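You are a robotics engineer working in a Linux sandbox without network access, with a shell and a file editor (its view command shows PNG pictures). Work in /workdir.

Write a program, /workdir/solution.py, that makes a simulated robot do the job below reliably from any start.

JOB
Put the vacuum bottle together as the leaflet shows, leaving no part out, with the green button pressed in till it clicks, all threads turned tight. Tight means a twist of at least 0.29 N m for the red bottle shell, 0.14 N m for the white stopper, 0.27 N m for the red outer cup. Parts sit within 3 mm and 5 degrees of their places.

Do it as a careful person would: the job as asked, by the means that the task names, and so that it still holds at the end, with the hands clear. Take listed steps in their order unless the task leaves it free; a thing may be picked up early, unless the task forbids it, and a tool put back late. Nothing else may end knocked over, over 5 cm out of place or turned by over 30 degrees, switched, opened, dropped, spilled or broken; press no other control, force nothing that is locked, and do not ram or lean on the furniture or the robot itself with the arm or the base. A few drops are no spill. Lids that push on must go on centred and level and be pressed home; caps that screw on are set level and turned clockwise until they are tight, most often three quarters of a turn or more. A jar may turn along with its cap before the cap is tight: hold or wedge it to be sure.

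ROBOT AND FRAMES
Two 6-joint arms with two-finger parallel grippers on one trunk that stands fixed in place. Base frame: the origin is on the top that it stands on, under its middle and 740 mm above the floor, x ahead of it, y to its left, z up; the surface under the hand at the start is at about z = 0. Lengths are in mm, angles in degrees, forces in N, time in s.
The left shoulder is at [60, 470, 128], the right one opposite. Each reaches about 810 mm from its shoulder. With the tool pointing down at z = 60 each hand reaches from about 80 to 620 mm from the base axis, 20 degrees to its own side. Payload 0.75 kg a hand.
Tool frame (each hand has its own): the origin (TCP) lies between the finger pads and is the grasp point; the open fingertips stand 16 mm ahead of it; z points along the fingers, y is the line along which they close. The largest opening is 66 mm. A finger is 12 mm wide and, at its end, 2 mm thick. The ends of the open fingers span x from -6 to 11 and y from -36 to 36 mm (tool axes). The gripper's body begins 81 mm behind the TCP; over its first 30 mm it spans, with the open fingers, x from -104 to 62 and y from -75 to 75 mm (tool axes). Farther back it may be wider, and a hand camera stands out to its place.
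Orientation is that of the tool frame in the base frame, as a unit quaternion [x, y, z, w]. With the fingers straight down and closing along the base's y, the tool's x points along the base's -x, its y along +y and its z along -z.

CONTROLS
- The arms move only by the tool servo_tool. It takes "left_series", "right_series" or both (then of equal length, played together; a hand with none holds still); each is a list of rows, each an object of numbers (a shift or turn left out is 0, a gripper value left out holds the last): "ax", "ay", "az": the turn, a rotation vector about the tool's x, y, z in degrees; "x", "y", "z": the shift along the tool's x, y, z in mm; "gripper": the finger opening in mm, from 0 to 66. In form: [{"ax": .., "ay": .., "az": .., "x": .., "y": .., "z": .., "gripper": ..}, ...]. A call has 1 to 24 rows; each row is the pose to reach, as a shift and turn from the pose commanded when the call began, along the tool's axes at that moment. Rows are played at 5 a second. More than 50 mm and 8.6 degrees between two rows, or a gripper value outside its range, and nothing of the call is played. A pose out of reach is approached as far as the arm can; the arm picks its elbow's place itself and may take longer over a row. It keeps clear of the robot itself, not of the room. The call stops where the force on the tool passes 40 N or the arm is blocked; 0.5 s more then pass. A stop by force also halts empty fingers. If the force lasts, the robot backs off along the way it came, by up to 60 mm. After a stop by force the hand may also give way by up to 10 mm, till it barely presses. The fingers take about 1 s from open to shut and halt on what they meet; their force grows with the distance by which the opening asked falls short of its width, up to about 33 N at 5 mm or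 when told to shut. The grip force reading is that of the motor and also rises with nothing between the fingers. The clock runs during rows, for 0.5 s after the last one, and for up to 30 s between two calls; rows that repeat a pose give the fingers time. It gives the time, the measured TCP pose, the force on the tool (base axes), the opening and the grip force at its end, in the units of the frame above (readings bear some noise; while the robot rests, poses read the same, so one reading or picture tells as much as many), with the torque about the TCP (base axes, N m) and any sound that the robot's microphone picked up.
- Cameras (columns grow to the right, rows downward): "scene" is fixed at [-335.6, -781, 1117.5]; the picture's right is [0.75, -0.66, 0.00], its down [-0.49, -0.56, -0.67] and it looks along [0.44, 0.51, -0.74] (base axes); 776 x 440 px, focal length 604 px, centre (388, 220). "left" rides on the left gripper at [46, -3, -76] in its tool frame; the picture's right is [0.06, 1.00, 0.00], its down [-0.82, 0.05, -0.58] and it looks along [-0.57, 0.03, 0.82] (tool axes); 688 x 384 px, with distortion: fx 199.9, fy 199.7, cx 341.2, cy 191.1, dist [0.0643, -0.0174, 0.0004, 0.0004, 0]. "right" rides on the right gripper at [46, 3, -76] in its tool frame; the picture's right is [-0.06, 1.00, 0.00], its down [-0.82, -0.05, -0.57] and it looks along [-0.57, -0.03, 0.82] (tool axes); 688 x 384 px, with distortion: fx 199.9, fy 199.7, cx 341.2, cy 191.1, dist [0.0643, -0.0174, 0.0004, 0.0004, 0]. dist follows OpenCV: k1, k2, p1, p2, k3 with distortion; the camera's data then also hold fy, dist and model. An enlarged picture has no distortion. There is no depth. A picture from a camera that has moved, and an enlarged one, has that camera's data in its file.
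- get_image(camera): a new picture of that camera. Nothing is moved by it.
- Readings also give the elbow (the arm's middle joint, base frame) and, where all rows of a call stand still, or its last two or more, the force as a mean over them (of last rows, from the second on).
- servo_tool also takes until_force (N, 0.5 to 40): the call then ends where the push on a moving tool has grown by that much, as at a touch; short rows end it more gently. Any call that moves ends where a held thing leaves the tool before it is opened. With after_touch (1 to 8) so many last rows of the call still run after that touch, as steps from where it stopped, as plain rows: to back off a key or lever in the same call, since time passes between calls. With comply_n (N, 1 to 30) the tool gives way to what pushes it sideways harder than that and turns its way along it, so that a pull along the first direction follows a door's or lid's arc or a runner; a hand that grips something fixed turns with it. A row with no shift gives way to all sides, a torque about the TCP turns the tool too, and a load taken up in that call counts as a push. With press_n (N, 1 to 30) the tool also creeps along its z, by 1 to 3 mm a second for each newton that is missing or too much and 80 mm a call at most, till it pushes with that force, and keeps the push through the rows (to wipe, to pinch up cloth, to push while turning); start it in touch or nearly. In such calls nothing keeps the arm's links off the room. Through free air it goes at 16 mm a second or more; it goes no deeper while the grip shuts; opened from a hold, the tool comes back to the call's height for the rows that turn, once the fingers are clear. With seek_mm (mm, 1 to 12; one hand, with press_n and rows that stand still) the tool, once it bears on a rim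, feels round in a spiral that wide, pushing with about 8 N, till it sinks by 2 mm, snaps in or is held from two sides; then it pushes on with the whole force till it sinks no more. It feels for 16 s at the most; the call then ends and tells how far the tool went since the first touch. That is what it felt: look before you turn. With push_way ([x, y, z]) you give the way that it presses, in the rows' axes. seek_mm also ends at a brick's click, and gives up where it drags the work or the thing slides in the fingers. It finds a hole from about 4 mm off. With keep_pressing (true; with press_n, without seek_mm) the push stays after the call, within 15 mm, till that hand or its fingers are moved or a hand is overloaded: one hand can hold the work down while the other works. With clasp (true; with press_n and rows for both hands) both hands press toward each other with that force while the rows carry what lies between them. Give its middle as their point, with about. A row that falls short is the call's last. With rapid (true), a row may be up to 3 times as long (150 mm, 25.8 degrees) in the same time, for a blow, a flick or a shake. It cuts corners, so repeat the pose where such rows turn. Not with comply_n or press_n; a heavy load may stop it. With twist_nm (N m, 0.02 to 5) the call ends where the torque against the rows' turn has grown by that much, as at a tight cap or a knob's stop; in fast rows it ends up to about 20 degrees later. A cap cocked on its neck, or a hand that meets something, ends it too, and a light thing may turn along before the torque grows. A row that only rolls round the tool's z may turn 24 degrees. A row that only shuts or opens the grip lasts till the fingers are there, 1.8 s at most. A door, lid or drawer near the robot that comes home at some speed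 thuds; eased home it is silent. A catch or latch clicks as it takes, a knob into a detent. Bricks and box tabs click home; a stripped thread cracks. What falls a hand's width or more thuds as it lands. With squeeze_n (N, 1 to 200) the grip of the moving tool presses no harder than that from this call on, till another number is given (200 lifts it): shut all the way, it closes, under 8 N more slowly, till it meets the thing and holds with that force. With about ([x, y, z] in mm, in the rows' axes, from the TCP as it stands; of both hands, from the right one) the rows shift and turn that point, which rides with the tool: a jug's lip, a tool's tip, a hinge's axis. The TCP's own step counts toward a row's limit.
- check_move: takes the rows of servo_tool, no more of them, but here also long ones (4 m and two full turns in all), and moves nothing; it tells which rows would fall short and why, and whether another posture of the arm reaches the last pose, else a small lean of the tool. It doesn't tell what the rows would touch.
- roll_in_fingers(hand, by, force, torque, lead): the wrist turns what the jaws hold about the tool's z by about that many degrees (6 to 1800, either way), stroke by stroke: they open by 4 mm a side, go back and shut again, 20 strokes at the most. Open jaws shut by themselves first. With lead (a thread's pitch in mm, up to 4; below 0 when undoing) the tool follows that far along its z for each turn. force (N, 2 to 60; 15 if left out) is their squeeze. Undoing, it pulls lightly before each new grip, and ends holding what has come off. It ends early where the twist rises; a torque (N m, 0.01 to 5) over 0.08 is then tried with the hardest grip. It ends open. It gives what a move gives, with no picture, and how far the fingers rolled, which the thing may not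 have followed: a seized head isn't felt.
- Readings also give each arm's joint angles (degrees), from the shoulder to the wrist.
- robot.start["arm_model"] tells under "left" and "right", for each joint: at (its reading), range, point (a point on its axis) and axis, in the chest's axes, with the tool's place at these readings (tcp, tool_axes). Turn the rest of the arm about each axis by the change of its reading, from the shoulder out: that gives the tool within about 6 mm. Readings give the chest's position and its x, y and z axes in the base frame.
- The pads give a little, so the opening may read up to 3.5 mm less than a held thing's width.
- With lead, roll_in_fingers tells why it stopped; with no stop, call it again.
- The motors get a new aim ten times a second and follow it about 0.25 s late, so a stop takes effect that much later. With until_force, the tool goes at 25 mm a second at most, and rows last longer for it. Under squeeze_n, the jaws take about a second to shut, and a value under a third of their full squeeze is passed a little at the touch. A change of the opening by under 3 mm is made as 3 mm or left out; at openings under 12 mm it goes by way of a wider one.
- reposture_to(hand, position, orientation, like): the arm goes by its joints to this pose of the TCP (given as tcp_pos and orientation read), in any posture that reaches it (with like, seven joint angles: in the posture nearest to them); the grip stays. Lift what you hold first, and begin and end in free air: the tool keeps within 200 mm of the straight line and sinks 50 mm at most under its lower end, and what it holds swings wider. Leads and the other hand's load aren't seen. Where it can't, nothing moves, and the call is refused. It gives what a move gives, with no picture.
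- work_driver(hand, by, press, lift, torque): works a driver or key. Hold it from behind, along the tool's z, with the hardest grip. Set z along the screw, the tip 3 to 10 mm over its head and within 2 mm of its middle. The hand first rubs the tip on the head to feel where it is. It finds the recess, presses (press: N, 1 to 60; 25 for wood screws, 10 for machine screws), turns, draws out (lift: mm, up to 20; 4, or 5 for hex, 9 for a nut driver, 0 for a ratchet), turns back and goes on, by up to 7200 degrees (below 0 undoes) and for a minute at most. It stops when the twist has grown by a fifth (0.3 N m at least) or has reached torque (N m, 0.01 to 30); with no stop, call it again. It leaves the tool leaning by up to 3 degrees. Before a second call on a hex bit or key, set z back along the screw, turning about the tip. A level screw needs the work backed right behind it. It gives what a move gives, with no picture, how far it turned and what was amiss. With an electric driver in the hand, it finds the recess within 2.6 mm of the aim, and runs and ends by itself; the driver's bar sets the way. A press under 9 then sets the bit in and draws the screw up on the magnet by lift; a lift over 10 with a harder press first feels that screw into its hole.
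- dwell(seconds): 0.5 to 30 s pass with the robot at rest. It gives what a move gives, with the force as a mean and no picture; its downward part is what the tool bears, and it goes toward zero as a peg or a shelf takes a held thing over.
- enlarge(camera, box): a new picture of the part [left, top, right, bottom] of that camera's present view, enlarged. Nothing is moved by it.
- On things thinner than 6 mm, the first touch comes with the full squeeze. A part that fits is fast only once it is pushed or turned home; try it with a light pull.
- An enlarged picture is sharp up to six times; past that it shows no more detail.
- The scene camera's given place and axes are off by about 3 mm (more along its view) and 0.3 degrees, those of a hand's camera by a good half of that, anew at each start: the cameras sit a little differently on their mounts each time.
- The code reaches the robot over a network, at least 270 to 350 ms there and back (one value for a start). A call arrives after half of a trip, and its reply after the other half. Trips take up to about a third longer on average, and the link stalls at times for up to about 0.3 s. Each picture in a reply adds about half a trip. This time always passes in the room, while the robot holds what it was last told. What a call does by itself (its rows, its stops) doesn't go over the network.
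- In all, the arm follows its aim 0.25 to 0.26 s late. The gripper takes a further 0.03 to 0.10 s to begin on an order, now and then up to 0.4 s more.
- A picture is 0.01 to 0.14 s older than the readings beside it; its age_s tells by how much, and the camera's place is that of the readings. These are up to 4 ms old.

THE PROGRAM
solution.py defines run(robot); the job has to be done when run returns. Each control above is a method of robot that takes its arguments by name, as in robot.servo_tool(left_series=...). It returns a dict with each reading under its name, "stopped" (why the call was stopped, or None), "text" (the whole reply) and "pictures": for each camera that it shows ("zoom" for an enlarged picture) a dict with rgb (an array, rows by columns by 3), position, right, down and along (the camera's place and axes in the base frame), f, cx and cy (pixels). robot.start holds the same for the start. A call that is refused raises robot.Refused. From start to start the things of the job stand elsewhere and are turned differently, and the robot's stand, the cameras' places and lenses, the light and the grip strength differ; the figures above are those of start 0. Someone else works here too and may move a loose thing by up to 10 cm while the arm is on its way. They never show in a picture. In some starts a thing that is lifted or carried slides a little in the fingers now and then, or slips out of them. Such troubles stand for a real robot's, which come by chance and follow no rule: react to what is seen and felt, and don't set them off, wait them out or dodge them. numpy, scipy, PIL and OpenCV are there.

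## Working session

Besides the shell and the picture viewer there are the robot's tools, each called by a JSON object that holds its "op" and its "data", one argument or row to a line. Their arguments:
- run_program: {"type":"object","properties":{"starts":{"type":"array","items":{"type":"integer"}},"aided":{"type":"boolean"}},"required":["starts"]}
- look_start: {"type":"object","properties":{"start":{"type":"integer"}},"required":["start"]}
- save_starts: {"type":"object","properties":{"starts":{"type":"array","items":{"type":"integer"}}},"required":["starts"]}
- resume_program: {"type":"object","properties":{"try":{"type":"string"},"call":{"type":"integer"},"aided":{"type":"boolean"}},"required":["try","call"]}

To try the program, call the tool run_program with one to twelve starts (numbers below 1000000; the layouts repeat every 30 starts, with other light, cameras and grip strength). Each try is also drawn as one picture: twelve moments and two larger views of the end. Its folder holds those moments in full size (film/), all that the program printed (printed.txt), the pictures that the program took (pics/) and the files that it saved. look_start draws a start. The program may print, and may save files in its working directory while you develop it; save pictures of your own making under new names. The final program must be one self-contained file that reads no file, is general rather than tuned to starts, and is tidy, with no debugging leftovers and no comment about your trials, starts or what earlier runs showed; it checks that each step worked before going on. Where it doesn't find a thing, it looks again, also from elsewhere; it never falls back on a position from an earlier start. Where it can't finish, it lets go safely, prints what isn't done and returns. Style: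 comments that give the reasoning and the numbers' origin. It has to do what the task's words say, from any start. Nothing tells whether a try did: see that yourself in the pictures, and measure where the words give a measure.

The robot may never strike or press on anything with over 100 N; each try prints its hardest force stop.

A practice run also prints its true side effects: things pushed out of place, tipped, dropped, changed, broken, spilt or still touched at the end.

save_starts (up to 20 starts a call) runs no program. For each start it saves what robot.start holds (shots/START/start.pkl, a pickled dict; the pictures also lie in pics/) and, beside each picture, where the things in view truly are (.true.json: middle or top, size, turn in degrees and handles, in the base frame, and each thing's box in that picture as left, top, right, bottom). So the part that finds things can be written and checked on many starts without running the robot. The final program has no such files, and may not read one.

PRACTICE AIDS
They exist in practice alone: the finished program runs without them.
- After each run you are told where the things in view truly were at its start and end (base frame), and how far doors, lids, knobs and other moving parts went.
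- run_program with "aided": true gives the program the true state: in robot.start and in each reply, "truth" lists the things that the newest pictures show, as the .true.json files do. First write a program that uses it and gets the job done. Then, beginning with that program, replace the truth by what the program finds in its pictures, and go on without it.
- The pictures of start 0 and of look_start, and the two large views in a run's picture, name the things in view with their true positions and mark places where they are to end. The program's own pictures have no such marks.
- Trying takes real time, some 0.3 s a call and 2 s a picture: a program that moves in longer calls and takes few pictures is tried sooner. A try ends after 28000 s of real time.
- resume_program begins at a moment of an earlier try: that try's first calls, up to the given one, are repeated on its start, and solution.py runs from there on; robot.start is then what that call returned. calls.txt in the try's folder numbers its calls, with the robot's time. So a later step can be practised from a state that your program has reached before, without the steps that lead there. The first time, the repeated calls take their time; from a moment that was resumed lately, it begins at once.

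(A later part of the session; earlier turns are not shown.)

{"op": "run_program", "data": {
  "starts": [78,1076,1069,1044,1000,1058,1022,1020,1013,1077,1079,1045],
  "aided": true
}}

```text
start 78: the program ran to its end; ended at 1606 s after 907 calls; force stops 0; side effects: none; picture: runs/042_start78/film.png
truly, at the start (base frame, mm): orange cushion middle [154.0, -42.0, 16.0], turned 165.0 degrees; bottle liner middle [318.0, -160.0, 81.0], turned -90.0 degrees; white gasket middle [208.0, -405.0, 14.0], turned -44.0 degrees; grey bumper ring middle [464.0, -211.0, 23.0], turned 153.0 degrees; yellow carrying ring middle [389.0, 372.0, 12.0], turned -49.0 degrees; tea strainer middle [480.0, 1.0, 30.0], turned 102.0 degrees; cream inner cup middle [416.0, 116.0, 30.0], turned 65.0 degrees; red bottle shell middle [295.0, 142.0, 51.0], turned -119.0 degrees; white stopper middle [235.0, 362.0, 23.0], turned -27.0 degrees; green pouring button middle [304.0, -415.0, 15.0], turned -65.0 degrees; red outer cup middle [445.0, -363.0, 41.0], turned -45.0 degrees; bottle foot middle [308.0, 10.0, 18.0], turned -90.0 degrees; bottle work board middle [363.0, 10.0, 10.0], turned -90.0 degrees; leaflet middle [662.0, -5.0, 133.0], turned -90.0 degrees
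truly, at the end (base frame, mm): bottle liner middle [326.0, 23.0, 98.0], turned -114.0 degrees; grey bumper ring middle [326.0, 23.0, 31.0], turned 175.0 degrees; yellow carrying ring middle [321.0, 8.0, 155.0], turned -106.0 degrees; tea strainer middle [476.0, 24.0, 22.0], turned 104.0 degrees; cream inner cup middle [326.0, 22.0, 198.0], turned 80.0 degrees; red bottle shell middle [326.0, 23.0, 102.0], turned -130.0 degrees; white stopper middle [326.0, 23.0, 192.0], turned -38.0 degrees; red outer cup middle [326.0, 23.0, 191.0], turned 12.0 degrees; yellow teacloth middle [307.0, -554.0, 26.0], its own corners [[310.0, -523.0, 1.0], [400.0, -596.0, 1.0], [336.0, -497.0, 1.0], [192.0, -566.0, 1.0]], 17% lying open
cushion: drop
bumper: drop
strainer: drop
The bottle is put together.

start 1076: the program ran to its end; ended at 214 s after 134 calls; force stops 0; side effects: none; picture: runs/042_start1076/film.png
truly, at the start (base frame, mm): orange cushion middle [255.0, 79.0, 20.0], turned -93.0 degrees; bottle liner middle [318.0, -210.0, 81.0], turned -90.0 degrees; white gasket middle [219.0, -344.0, 14.0], turned -90.0 degrees; grey bumper ring middle [418.0, -330.0, 23.0], turned -90.0 degrees; yellow carrying ring middle [339.0, 338.0, 12.0], turned -35.0 degrees; tea strainer middle [390.0, -235.0, 30.0], turned -105.0 degrees; cream inner cup middle [462.0, -57.0, 30.0], turned 107.0 degrees; red bottle shell middle [399.0, 109.0, 51.0], turned -44.0 degrees; white stopper middle [171.0, 269.0, 21.0], turned -107.0 degrees; green pouring button middle [289.0, -463.0, 15.0], turned -49.0 degrees; red outer cup middle [430.0, -433.0, 41.0], turned 151.0 degrees; bottle foot middle [308.0, -40.0, 18.0], turned -90.0 degrees; bottle work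 board middle [363.0, -40.0, 10.0], turned -90.0 degrees; leaflet middle [656.0, -40.0, 133.0], turned -90.0 degrees
truly, at the end (base frame, mm): orange cushion middle [309.0, -41.0, 28.0], turned -153.0 degrees; bottle liner middle [318.0, -210.0, 81.0], turned -90.0 degrees; white gasket middle [219.0, -344.0, 14.0], turned -90.0 degrees; grey bumper ring middle [418.0, -330.0, 23.0], turned -90.0 degrees; yellow carrying ring middle [339.0, 338.0, 12.0], turned -35.0 degrees; tea strainer middle [390.0, -235.0, 30.0], turned -105.0 degrees; cream inner cup middle [462.0, -57.0, 30.0], turned 107.0 degrees; red bottle shell middle [399.0, 109.0, 51.0], turned -44.0 degrees; white stopper middle [171.0, 269.0, 21.0], turned -107.0 degrees; red outer cup middle [430.0, -433.0, 41.0], turned 151.0 degrees; yellow teacloth middle [307.0, -604.0, 26.0], its own corners [[310.0, -573.0, 1.0], [400.0, -646.0, 1.0], [336.0, -547.0, 1.0], [192.0, -616.0, 1.0]], 17% lying open
cushion: drop
cushion: it lies otherwise than was thought
liner: no hand can get at it
liner: no hand can get at it
liner: no hand can get at it
liner: no hand can get at it
liner: no hand can get at it
liner: no hand can get at it
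liner: no hand can get at it
liner: no hand can get at it
Not done: liner, gasket, shell, bumper, ring, strainer, stopper, button, inner cup, outer cup

start 1069: the program ran to its end; ended at 1716 s after 979 calls; force stops 0; side effects: none; picture: runs/042_start1069/film.png
truly, at the start (base frame, mm): orange cushion middle [174.0, -165.0, 19.0], turned 121.0 degrees; bottle liner middle [442.0, -219.0, 81.0], turned -83.0 degrees; white gasket middle [223.0, -353.0, 14.0], turned -73.0 degrees; grey bumper ring middle [531.0, -466.0, 21.0], turned -29.0 degrees; yellow carrying ring middle [350.0, 331.0, 12.0], turned 80.0 degrees; tea strainer middle [512.0, -142.0, 30.0], turned -164.0 degrees; cream inner cup middle [388.0, 59.0, 30.0], turned -40.0 degrees; red bottle shell middle [462.0, 168.0, 51.0], turned -1.0 degrees; white stopper middle [158.0, 240.0, 15.0], turned -83.0 degrees; green pouring button middle [291.0, -479.0, 15.0], turned -10.0 degrees; red outer cup middle [535.0, -317.0, 41.0], turned 64.0 degrees; bottle foot middle [308.0, -40.0, 18.0], turned -90.0 degrees; bottle work board middle [363.0, -40.0, 10.0], turned -90.0 degrees; leaflet middle [656.0, -40.0, 133.0], turned -90.0 degrees
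truly, at the end (base frame, mm): bottle liner middle [306.0, -46.0, 98.0], turned -140.0 degrees; grey bumper ring middle [305.0, -46.0, 31.0], turned 2.0 degrees; yellow carrying ring middle [301.0, -60.0, 155.0], turned -108.0 degrees; tea strainer middle [306.0, -46.0, 176.0], turned -170.0 degrees; cream inner cup middle [306.0, -45.0, 198.0], turned -35.0 degrees; red bottle shell middle [305.0, -46.0, 102.0], turned 33.0 degrees; red outer cup middle [305.0, -46.0, 191.0], turned 108.0 degrees; yellow teacloth middle [307.0, -604.0, 26.0], its own corners [[310.0, -573.0, 1.0], [400.0, -646.0, 1.0], [336.0, -547.0, 1.0], [192.0, -616.0, 1.0]], 17% lying open
gasket: drop
shell: the fingers did not get round it
stopper: drop
button: drop
outer cup: drop
The bottle is put together.

start 1044: the program ran to its end; ended at 1297 s after 736 calls; force stops 0; side effects: none; picture: runs/042_start1044/film.png
truly, at the start (base frame, mm): orange cushion middle [197.0, 159.0, 20.0], turned -96.0 degrees; bottle liner middle [383.0, -101.0, 81.0], turned 32.0 degrees; white gasket middle [225.0, -378.0, 14.0], turned -87.0 degrees; grey bumper ring middle [345.0, -239.0, 23.0], turned -88.0 degrees; yellow carrying ring middle [511.0, 282.0, 12.0], turned -177.0 degrees; tea strainer middle [471.0, -181.0, 30.0], turned 94.0 degrees; cream inner cup middle [429.0, 29.0, 30.0], turned -114.0 degrees; red bottle shell middle [363.0, 139.0, 51.0], turned 178.0 degrees; white stopper middle [57.0, 274.0, 15.0], turned -108.0 degrees; green pouring button middle [288.0, -438.0, 15.0], turned -176.0 degrees; red outer cup middle [394.0, -395.0, 41.0], turned -63.0 degrees; bottle foot middle [308.0, 10.0, 18.0], turned -90.0 degrees; bottle work board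 middle [363.0, 10.0, 10.0], turned -90.0 degrees; leaflet middle [659.0, 1.0, 133.0], turned -89.0 degrees
truly, at the end (base frame, mm): orange cushion middle [307.0, 13.0, 28.0], turned -61.0 degrees; bottle liner middle [307.0, 12.0, 98.0], turned 42.0 degrees; grey bumper ring middle [307.0, 12.0, 31.0], turned -55.0 degrees; yellow carrying ring middle [304.0, -2.0, 155.0], turned -103.0 degrees; cream inner cup middle [429.0, 29.0, 30.0], turned -114.0 degrees; red bottle shell middle [306.0, 12.0, 102.0], turned 106.0 degrees; white stopper middle [306.0, 12.0, 192.0], turned -48.0 degrees; green pouring button middle [274.0, -496.0, 7.0], turned 129.0 degrees; red outer cup middle [394.0, -395.0, 41.0], turned -63.0 degrees; yellow teacloth middle [307.0, -554.0, 26.0], its own corners [[310.0, -523.0, 1.0], [400.0, -596.0, 1.0], [336.0, -497.0, 1.0], [192.0, -566.0, 1.0]], 17% lying open
gasket: drop
bumper: drop
stopper: drop
stopper: the hand was stopped
button: the arm was stopped on its way
button: no hand can get at it
button: no hand can get at it
button: no hand can get at it
button: no hand can get at it
button: no hand can get at it
button: no hand can get at it
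button: no hand can get at it
Not done: button, inner cup, outer cup

start 1000: the program ran to its end; ended at 1534 s after 906 calls; force stops 0; side effects: none; picture: runs/042_start1000/film.png
truly, at the start (base frame, mm): orange cushion middle [187.0, -32.0, 20.0], turned -131.0 degrees; bottle liner middle [475.0, -84.0, 81.0], turned -31.0 degrees; white gasket middle [216.0, -468.0, 14.0], turned 30.0 degrees; grey bumper ring middle [442.0, -309.0, 23.0], turned -166.0 degrees; yellow carrying ring middle [462.0, 285.0, 12.0], turned -125.0 degrees; tea strainer middle [412.0, 9.0, 30.0], turned -66.0 degrees; cream inner cup middle [391.0, 116.0, 30.0], turned 5.0 degrees; red bottle shell middle [476.0, 160.0, 51.0], turned -109.0 degrees; white stopper middle [239.0, 261.0, 23.0], turned 8.0 degrees; green pouring button middle [290.0, -511.0, 9.0], turned -11.0 degrees; red outer cup middle [388.0, -459.0, 41.0], turned 53.0 degrees; bottle foot middle [308.0, -40.0, 18.0], turned -90.0 degrees; bottle work board middle [363.0, -40.0, 10.0], turned -90.0 degrees; leaflet middle [656.0, -40.0, 133.0], turned -90.0 degrees
truly, at the end (base frame, mm): bottle liner middle [310.0, -36.0, 98.0], turned -36.0 degrees; grey bumper ring middle [309.0, -37.0, 31.0], turned -97.0 degrees; yellow carrying ring middle [309.0, -52.0, 155.0], turned -94.0 degrees; tea strainer middle [310.0, -36.0, 176.0], turned -20.0 degrees; cream inner cup middle [391.0, 116.0, 30.0], turned 5.0 degrees; red bottle shell middle [309.0, -37.0, 102.0], turned -107.0 degrees; white stopper middle [309.0, -37.0, 192.0], turned 43.0 degrees; green pouring button middle [260.0, -561.0, 7.0], turned -78.0 degrees; red outer cup middle [388.0, -459.0, 41.0], turned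 53.0 degrees; yellow teacloth middle [307.0, -604.0, 25.0], its own corners [[310.0, -573.0, 1.0], [400.0, -646.0, 1.0], [336.0, -547.0, 1.0], [192.0, -617.0, 1.0]], 17% lying open
cushion: drop
gasket: drop
ring: drop
button: it is no longer where it was
button: drop
button: it was not found
button: it was not found
button: it was not found
button: it was not found
button: it was not found
button: it was not found
Not done: button, inner cup, outer cup

start 1058: the program ran to its end; ended at 1204 s after 686 calls; force stops 0; side effects: none; picture: runs/042_start1058/film.png
truly, at the start (base frame, mm): orange cushion middle [196.0, 136.0, 20.0], turned -154.0 degrees; bottle liner middle [330.0, -141.0, 81.0], turned 7.0 degrees; white gasket middle [225.0, -344.0, 14.0], turned 158.0 degrees; grey bumper ring middle [440.0, -268.0, 23.0], turned -177.0 degrees; yellow carrying ring middle [502.0, 276.0, 12.0], turned -110.0 degrees; tea strainer middle [511.0, -49.0, 30.0], turned -69.0 degrees; cream inner cup middle [443.0, -75.0, 30.0], turned 84.0 degrees; red bottle shell middle [365.0, 155.0, 51.0], turned 129.0 degrees; white stopper middle [226.0, 225.0, 23.0], turned -153.0 degrees; green pouring button middle [303.0, -488.0, 15.0], turned -120.0 degrees; red outer cup middle [558.0, -310.0, 39.0], turned 48.0 degrees; bottle foot middle [308.0, -40.0, 18.0], turned -90.0 degrees; bottle work board middle [363.0, -40.0, 10.0], turned -90.0 degrees; leaflet middle [656.0, -40.0, 133.0], turned -90.0 degrees
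truly, at the end (base frame, mm): bottle liner middle [306.0, -39.0, 98.0], turned -28.0 degrees; grey bumper ring middle [307.0, -39.0, 31.0], turned -114.0 degrees; yellow carrying ring middle [309.0, -54.0, 155.0], turned -77.0 degrees; cream inner cup middle [443.0, -75.0, 30.0], turned 84.0 degrees; red bottle shell middle [306.0, -39.0, 102.0], turned 53.0 degrees; white stopper middle [306.0, -39.0, 192.0], turned 142.0 degrees; green pouring button middle [267.0, -485.0, 15.0], turned -81.0 degrees; red outer cup middle [558.0, -310.0, 39.0], turned 48.0 degrees; yellow teacloth middle [307.0, -604.0, 26.0], its own corners [[310.0, -573.0, 1.0], [400.0, -646.0, 1.0], [336.0, -547.0, 1.0], [192.0, -616.0, 1.0]], 17% lying open
bumper: drop
ring: it lies otherwise than was thought
stopper: drop
button: drop
button: no hand can get at it
button: no hand can get at it
button: no hand can get at it
button: no hand can get at it
button: no hand can get at it
button: no hand can get at it
button: no hand can get at it
Not done: button, inner cup, outer cup

start 1022: the program ran to its end; ended at 1389 s after 765 calls; force stops 0; side effects: none; picture: runs/042_start1022/film.png
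truly, at the start (base frame, mm): orange cushion middle [197.0, -28.0, 20.0], turned 151.0 degrees; bottle liner middle [389.0, -218.0, 81.0], turned 34.0 degrees; white gasket middle [210.0, -384.0, 14.0], turned 144.0 degrees; grey bumper ring middle [418.0, -330.0, 23.0], turned -90.0 degrees; yellow carrying ring middle [498.0, 249.0, 12.0], turned 65.0 degrees; tea strainer middle [431.0, 110.0, 30.0], turned -169.0 degrees; cream inner cup middle [479.0, -49.0, 30.0], turned 119.0 degrees; red bottle shell middle [321.0, 160.0, 51.0], turned -140.0 degrees; white stopper middle [119.0, 291.0, 15.0], turned -171.0 degrees; green pouring button middle [275.0, -404.0, 15.0], turned -95.0 degrees; red outer cup middle [478.0, -425.0, 41.0], turned -90.0 degrees; bottle foot middle [308.0, -40.0, 18.0], turned -90.0 degrees; bottle work board middle [363.0, -40.0, 10.0], turned -90.0 degrees; leaflet middle [656.0, -40.0, 133.0], turned -90.0 degrees
truly, at the end (base frame, mm): orange cushion middle [307.0, -40.0, 28.0], turned -174.0 degrees; bottle liner middle [307.0, -40.0, 98.0], turned -52.0 degrees; grey bumper ring middle [308.0, -41.0, 31.0], turned -20.0 degrees; yellow carrying ring middle [306.0, -55.0, 155.0], turned -95.0 degrees; tea strainer middle [306.0, -40.0, 176.0], turned 111.0 degrees; cream inner cup middle [479.0, -49.0, 30.0], turned 119.0 degrees; red bottle shell middle [307.0, -40.0, 102.0], turned 15.0 degrees; white stopper middle [307.0, -40.0, 192.0], turned -19.0 degrees; green pouring button middle [299.0, -402.0, 15.0], turned -61.0 degrees; red outer cup middle [478.0, -425.0, 41.0], turned -90.0 degrees
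cushion: drop
gasket: drop
bumper: drop
ring: it slipped out of the fingers
strainer: drop
button: drop
button: there is no place to set it down
button: there is no place to set it down
button: there is no place to set it down
button: there is no place to set it down
button: there is no place to set it down
button: there is no place to set it down
button: there is no place to set it down
Not done: button, inner cup, outer cup

start 1020: the program ran to its end; ended at 1376 s after 813 calls; force stops 0; side effects: none; picture: runs/042_start1020/film.png
truly, at the start (base frame, mm): orange cushion middle [301.0, 72.0, 20.0], turned 68.0 degrees; bottle liner middle [442.0, -216.0, 81.0], turned 105.0 degrees; white gasket middle [197.0, -400.0, 14.0], turned -178.0 degrees; grey bumper ring middle [418.0, -330.0, 23.0], turned -90.0 degrees; yellow carrying ring middle [348.0, 329.0, 12.0], turned 74.0 degrees; tea strainer middle [452.0, -37.0, 30.0], turned -147.0 degrees; cream inner cup middle [458.0, 30.0, 30.0], turned -90.0 degrees; red bottle shell middle [427.0, 138.0, 51.0], turned 0.0 degrees; white stopper middle [231.0, 284.0, 23.0], turned 32.0 degrees; green pouring button middle [293.0, -393.0, 15.0], turned -80.0 degrees; red outer cup middle [547.0, -416.0, 41.0], turned 175.0 degrees; bottle foot middle [308.0, -40.0, 18.0], turned -90.0 degrees; bottle work board middle [363.0, -40.0, 10.0], turned -90.0 degrees; leaflet middle [658.0, -47.0, 133.0], turned -90.0 degrees
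truly, at the end (base frame, mm): orange cushion middle [306.0, -44.0, 28.0], turned 70.0 degrees; bottle liner middle [306.0, -43.0, 98.0], turned 99.0 degrees; grey bumper ring middle [307.0, -44.0, 31.0], turned -16.0 degrees; yellow carrying ring middle [304.0, -58.0, 155.0], turned -101.0 degrees; cream inner cup middle [307.0, -44.0, 198.0], turned -79.0 degrees; red bottle shell middle [306.0, -43.0, 102.0], turned 50.0 degrees; white stopper middle [306.0, -43.0, 192.0], turned 57.0 degrees; red outer cup middle [306.0, -43.0, 192.0], turned -166.0 degrees; yellow teacloth middle [307.0, -604.0, 26.0], its own corners [[310.0, -573.0, 1.0], [400.0, -646.0, 1.0], [336.0, -547.0, 1.0], [192.0, -616.0, 1.0]], 17% lying open
button: drop
The bottle is put together.

start 1013: the program ran to its end; ended at 1141 s after 638 calls; force stops 0; side effects: none; picture: runs/042_start1013/film.png
truly, at the start (base frame, mm): orange cushion middle [159.0, 119.0, 17.0], turned -103.0 degrees; bottle liner middle [318.0, -210.0, 81.0], turned -90.0 degrees; white gasket middle [212.0, -413.0, 14.0], turned 119.0 degrees; grey bumper ring middle [472.0, -317.0, 23.0], turned 123.0 degrees; yellow carrying ring middle [360.0, 357.0, 12.0], turned 30.0 degrees; tea strainer middle [485.0, -57.0, 30.0], turned 109.0 degrees; cream inner cup middle [483.0, 133.0, 30.0], turned 159.0 degrees; red bottle shell middle [375.0, 135.0, 51.0], turned -26.0 degrees; white stopper middle [113.0, 252.0, 15.0], turned -15.0 degrees; green pouring button middle [279.0, -416.0, 15.0], turned -157.0 degrees; red outer cup middle [422.0, -453.0, 41.0], turned -62.0 degrees; bottle foot middle [308.0, -40.0, 18.0], turned -90.0 degrees; bottle work board middle [363.0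, -40.0, 10.0], turned -90.0 degrees; leaflet middle [656.0, -40.0, 133.0], turned -90.0 degrees
truly, at the end (base frame, mm): orange cushion middle [308.0, -37.0, 28.0], turned -159.0 degrees; bottle liner middle [308.0, -37.0, 98.0], turned -81.0 degrees; grey bumper ring middle [307.0, -38.0, 31.0], turned 169.0 degrees; yellow carrying ring middle [307.0, -53.0, 155.0], turned -91.0 degrees; tea strainer middle [308.0, -38.0, 176.0], turned 121.0 degrees; cream inner cup middle [483.0, 133.0, 30.0], turned 159.0 degrees; red bottle shell middle [308.0, -38.0, 102.0], turned 32.0 degrees; white stopper middle [100.0, 336.0, 15.0], turned 56.0 degrees; green pouring button middle [279.0, -416.0, 15.0], turned -157.0 degrees; red outer cup middle [422.0, -453.0, 41.0], turned -62.0 degrees
cushion: drop
bumper: drop
stopper: drop
stopper: no hand can get at it
stopper: no hand can get at it
stopper: no hand can get at it
stopper: no hand can get at it
stopper: no hand can get at it
stopper: no hand can get at it
stopper: no hand can get at it
Not done: stopper, button, inner cup, outer cup

start 1077: the program ran to its end; ended at 471 s after 311 calls; force stops 0; side effects: none; picture: runs/042_start1077/film.png
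truly, at the start (base frame, mm): orange cushion middle [293.0, 218.0, 20.0], turned -168.0 degrees; bottle liner middle [318.0, -110.0, 81.0], turned -90.0 degrees; white gasket middle [205.0, -364.0, 14.0], turned -80.0 degrees; grey bumper ring middle [477.0, -168.0, 23.0], turned 3.0 degrees; yellow carrying ring middle [400.0, 423.0, 12.0], turned -107.0 degrees; tea strainer middle [483.0, 140.0, 30.0], turned -44.0 degrees; cream inner cup middle [506.0, 54.0, 30.0], turned 158.0 degrees; red bottle shell middle [480.0, 242.0, 51.0], turned -64.0 degrees; white stopper middle [90.0, 331.0, 15.0], turned 40.0 degrees; green pouring button middle [278.0, -198.0, 15.0], turned 92.0 degrees; red outer cup middle [563.0, -355.0, 38.0], turned 177.0 degrees; bottle foot middle [308.0, 60.0, 18.0], turned -90.0 degrees; bottle work board middle [363.0, 60.0, 10.0], turned -90.0 degrees; leaflet middle [656.0, 60.0, 133.0], turned -90.0 degrees
truly, at the end (base frame, mm): orange cushion middle [307.0, 59.0, 28.0], turned -163.0 degrees; bottle liner middle [307.0, 59.0, 98.0], turned -86.0 degrees; white gasket middle [307.0, 59.0, 155.0], turned 114.0 degrees; grey bumper ring middle [477.0, -168.0, 23.0], turned 3.0 degrees; yellow carrying ring middle [400.0, 423.0, 12.0], turned -107.0 degrees; tea strainer middle [483.0, 140.0, 30.0], turned -44.0 degrees; cream inner cup middle [506.0, 54.0, 30.0], turned 158.0 degrees; red bottle shell middle [492.0, 232.0, 51.0], turned -151.0 degrees; white stopper middle [90.0, 331.0, 15.0], turned 40.0 degrees; green pouring button middle [278.0, -198.0, 15.0], turned 92.0 degrees; red outer cup middle [563.0, -355.0, 38.0], turned 177.0 degrees; yellow teacloth middle [307.0, -504.0, 26.0], its own corners [[310.0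, -473.0, 1.0], [400.0, -546.0, 1.0], [336.0, -447.0, 1.0], [192.0, -516.0, 1.0]], 17% lying open
cushion: drop
shell: drop
shell: no hand can get at it
shell: no hand can get at it
shell: no hand can get at it
shell: no hand can get at it
shell: no hand can get at it
shell: no hand can get at it
shell: no hand can get at it
Not done: shell, bumper, ring, strainer, stopper, button, inner cup, outer cup

start 1079: the program ran to its end; ended at 642 s after 377 calls; force stops 0; side effects: none; picture: runs/042_start1079/film.png
truly, at the start (base frame, mm): orange cushion middle [196.0, 132.0, 20.0], turned 97.0 degrees; bottle liner middle [384.0, -129.0, 81.0], turned -17.0 degrees; white gasket middle [211.0, -226.0, 14.0], turned 72.0 degrees; grey bumper ring middle [364.0, -287.0, 23.0], turned -26.0 degrees; yellow carrying ring middle [426.0, 434.0, 12.0], turned 116.0 degrees; tea strainer middle [467.0, -205.0, 30.0], turned 74.0 degrees; cream inner cup middle [427.0, -30.0, 30.0], turned 173.0 degrees; red bottle shell middle [394.0, 127.0, 51.0], turned -21.0 degrees; white stopper middle [203.0, 363.0, 23.0], turned 167.0 degrees; green pouring button middle [289.0, -406.0, 15.0], turned -143.0 degrees; red outer cup middle [560.0, -359.0, 38.0], turned 159.0 degrees; bottle foot middle [308.0, 10.0, 18.0], turned -90.0 degrees; bottle work board middle [363.0, 10.0, 10.0], turned -90.0 degrees; leaflet middle [657.0, 84.0, 133.0], turned -90.0 degrees
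truly, at the end (base frame, mm): bottle liner middle [306.0, 11.0, 98.0], turned -7.0 degrees; grey bumper ring middle [305.0, 10.0, 31.0], turned -10.0 degrees; yellow carrying ring middle [426.0, 434.0, 12.0], turned 116.0 degrees; tea strainer middle [467.0, -205.0, 30.0], turned 74.0 degrees; cream inner cup middle [427.0, -30.0, 30.0], turned 173.0 degrees; red bottle shell middle [305.0, 11.0, 102.0], turned 43.0 degrees; white stopper middle [203.0, 363.0, 23.0], turned 167.0 degrees; green pouring button middle [289.0, -406.0, 15.0], turned -143.0 degrees; red outer cup middle [560.0, -359.0, 38.0], turned 159.0 degrees; yellow teacloth middle [307.0, -554.0, 26.0], its own corners [[310.0, -523.0, 1.0], [400.0, -596.0, 1.0], [336.0, -497.0, 1.0], [192.0, -566.0, 1.0]], 17% lying open
cushion: drop
ring: no hand can get at it
ring: no hand can get at it
ring: no hand can get at it
ring: no hand can get at it
ring: no hand can get at it
ring: no hand can get at it
ring: no hand can get at it
ring: no hand can get at it
Not done: ring, strainer, stopper, button, inner cup, outer cup

start 1045: the program ran to its end; ended at 1664 s after 957 calls; force stops 0; side effects: none; picture: runs/042_start1045/film.png
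truly, at the start (base frame, mm): orange cushion middle [221.0, 133.0, 20.0], turned 147.0 degrees; bottle liner middle [466.0, -214.0, 81.0], turned 73.0 degrees; white gasket middle [221.0, -307.0, 14.0], turned 2.0 degrees; grey bumper ring middle [371.0, -324.0, 23.0], turned 3.0 degrees; yellow carrying ring middle [387.0, 347.0, 12.0], turned 121.0 degrees; tea strainer middle [402.0, -88.0, 30.0], turned 36.0 degrees; cream inner cup middle [442.0, 64.0, 30.0], turned -137.0 degrees; red bottle shell middle [398.0, 160.0, 94.0], turned -90.0 degrees; white stopper middle [77.0, 234.0, 15.0], turned 59.0 degrees; green pouring button middle [294.0, -318.0, 15.0], turned 66.0 degrees; red outer cup middle [513.0, -473.0, 41.0], turned -59.0 degrees; bottle foot middle [308.0, -40.0, 18.0], turned -90.0 degrees; bottle work board middle [363.0, -40.0, 10.0], turned -90.0 degrees; leaflet middle [662.0, -48.0, 133.0], turned -91.0 degrees
truly, at the end (base frame, mm): orange cushion middle [318.0, -50.0, 28.0], turned 135.0 degrees; bottle liner middle [319.0, -50.0, 98.0], turned 98.0 degrees; white gasket middle [319.0, -50.0, 155.0], turned 30.0 degrees; grey bumper ring middle [318.0, -52.0, 31.0], turned 36.0 degrees; yellow carrying ring middle [320.0, -67.0, 155.0], turned -86.0 degrees; tea strainer middle [400.0, -84.0, 30.0], turned 42.0 degrees; cream inner cup middle [319.0, -50.0, 198.0], turned -134.0 degrees; red bottle shell middle [319.0, -51.0, 102.0], turned -93.0 degrees; green pouring button middle [319.0, -51.0, 208.0], turned 99.0 degrees; red outer cup middle [319.0, -51.0, 191.0], turned -6.0 degrees; yellow teacloth middle [307.0, -604.0, 26.0], its own corners [[310.0, -573.0, 1.0], [400.0, -646.0, 1.0], [336.0, -547.0, 1.0], [192.0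, -616.0, 1.0]], 17% lying open
cushion: drop
cushion: it lies otherwise than was thought
bumper: drop
strainer: drop
stopper: drop
button: drop
outer cup: drop
The bottle is put together.
```

```bash
cd /workdir
for s in 78 1045; do dev/S 42_$s | awk '/STEP strainer 1/{f=1} /STEP stopper/{f=0} f' | cut -c1-160; done; echo; dev/S 42_1076 | tail -22 | head -12 | cut -c1-160; echo; dev/S 42_1079 | awk '/STEP ring 1/{f=1} /STEP ring 3/{f=0} f' | cut -c1-160
```

```text
[496 873s] STEP strainer 1 
[499 873s] PLAN strainer 1.81 left
[510 894s] GRIP strainer 30.90 27.60
[513 900s] SETBACK-DROP strainer -33.48 [481.19 8.51 79.02]
[514 904s] SETBACK strainer drop
[515 904s] HOLD strainer False 23.00 [ 0.95 -0.02]
[520 918s] STEP strainer 2 
[521 918s] ON STACK? strainer 0.88
[524 918s] ON SEAT? strainer 8.57 0.51 8.03
[524 918s] PLAN strainer 3.78 right
[536 943s] GRIP strainer 31.60 28.70
[538 946s] HOLD strainer False 31.60 [1. 0.83]
[538 946s] HOVER strainer 0.73 0.00
[540 948s] ORIENT right False [0.66 0.66 0.66 0.66 0.3 ]
[540 948s] HOLD strainer False 31.60 [1. 0.77]
[540 948s] PECK strainer 34 [0. 0. 0.]
[547 957s] ORIENT right False [0.45 0.4 0.19 0.14 0.15]
[547 957s] HOLD strainer False 31.60 [1. 0.79]
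[551 962s] ORIENT right False [0.48 0.25 0.26 0.19 0.2 ]
[551 962s] HOLD strainer False 31.60 [1. 0.81]
[560 978s] DOWN? strainer [ 2.15 -7.58 2.45]
[564 984s] ORIENT right False [0.66 0.66 0.66 0.66 0.66]
[567 994s] GO AND SEE 0.07 left
[570 999s] ON SEAT? strainer 0.30 -9.05 4.74
[570 999s] SEATED? strainer [ 0.3 -9.05 4.74]
[443 754s] STEP strainer 1 
[446 754s] PLAN strainer 1.45 right
[458 778s] GRIP strainer 30.80 25.50
[461 783s] SETBACK-DROP strainer 18.98 [407.98 -93.04 95.86]
[462 787s] SETBACK strainer drop
[463 787s] HOLD strainer False 22.70 [0.91 0.37]
[468 799s] STEP strainer 2 
[469 799s] ON STACK? strainer 0.97
[472 799s] ON SEAT? strainer 8.65 -2.32 10.48
[472 799s] PLAN strainer 4.19 right
[475 810s] ORIENT right False [0.73 0.73 0.73 0.73 0.73]
[478 814s] ORIENT right False [0.58 0.59 0.59 0.59 0.59]
[481 819s] ORIENT right False [0.59 0.59 0.59 0.59 0.59]
[487 829s] GRIP strainer 32.10 24.40
[489 832s] HOLD strainer False 31.90 [1. 0.79]
[489 832s] HOVER strainer 0.08 0.00
[491 835s] ORIENT right False [0.65 0.65 0.65 0.65 0.65]
[491 835s] HOLD strainer False 31.50 [1. 0.79]
[491 835s] PECK strainer 34 [0. 0. 0.]
[495 840s] ORIENT right False [0.42 0.24 0.29 0.19 0.2 ]
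[495 840s] HOLD strainer False 31.50 [1. 0.8]
[502 852s] DOWN? strainer [ 1.52 -4.12 4.23]
[506 858s] ORIENT right False [0.49 0.49 0.49 0.49 0.49]
[509 866s] GO AND SEE 0.07 right
[512 872s] ON SEAT? strainer 2.15 -8.70 6.07
[512 872s] PRESS strainer 0.63 ('right',) (-15,)
[514 876s] ORIENT right False [0.67 0.67 0.67 0.67 0.67]
[516 879s] ORIENT right False [0.42 0.41 0.37 0.38 0.35]
[530 903s] SEATED? strainer [ 0.14 -10.32 0.08]

[119 196s] SETBACK liner no hand can get at it
[119 196s] STEP liner 4 
[122 196s] PLAN liner inf None
[122 196s] STOPOVER inf None
[122 196s] SETBACK liner no hand can get at it
[122 196s] STEP liner 5 
[125 196s] PLAN liner inf None
[125 196s] STOPOVER inf None
[125 196s] SETBACK liner no hand can get at it
[125 196s] STEP liner 6 
[128 196s] PLAN liner inf None
[128 196s] STOPOVER inf None

[351 613s] STEP ring 1 
[356 623s] PLAN ring inf None
[356 623s] STOPOVER inf None
[356 623s] SETBACK ring no hand can get at it
[356 623s] STEP ring 2 
[359 623s] PLAN ring inf None
[359 623s] STOPOVER inf None
[359 623s] SETBACK ring no hand can get at it
```

```bash
cd /workdir && wc -l src/* && ls dev runs | head -120
```

```text
   101 src/10_frames.py
   212 src/20_shapes.py
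   114 src/30_arm.py
   216 src/40_view.py
   230 src/50_belief.py
   170 src/60_motion.py
   230 src/65_plan.py
   171 src/68_search.py
   217 src/70_eyes.py
   681 src/80_job.py
  2342 total
dev:
L
P
S
base0.py
base1.py
build.py
camfit.py
circ.py
cl1.py
col.py
det0.py
det1.py
ed.py
fake.py
fing.py
geo.py
hooks.py
kin0.py
late_drop.py
late_x1.py
lay.py
lib.py
mont.py
notes.py
or1.py
plan0.py
resume.py
rt1.py
rt2.py
rt3.py
seed.py
sk1.py
tr.py
vis0.py
wb1.py
wb2.py
x1.py
x2.py
x3.py
x4.py
yaw.py

runs:
003_start0
004_start12
005_start12
006_start10
006_start22
006_start25
007_start13
007_start22
008_start7
009_start13
010_start12
011_start12
012_start12
012_start7
013_start12
014_start12
014_start7
015_start12
016_start7
017_start7
018_start7
019_start7
020_start7
021_start7
022_start7
023_start7
024_start7
025_start7
026_start7
027_start7
028_start31
028_start32
028_start35
028_start38
028_start40
028_start42
028_start43
028_start45
028_start49
028_start52
028_start54
028_start59
029_start7
030_start60
030_start61
030_start62
030_start65
030_start68
030_start70
030_start72
030_start73
030_start79
030_start82
030_start84
030_start85
031_start65
032_start84
033_start84
034_start84
035_start84
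036_start63
036_start64
036_start66
036_start69
036_start71
036_start74
036_start75
036_start76
036_start77
036_start78
036_start80
036_start81
042_start1000
042_start1013
042_start1020
042_start1022
```

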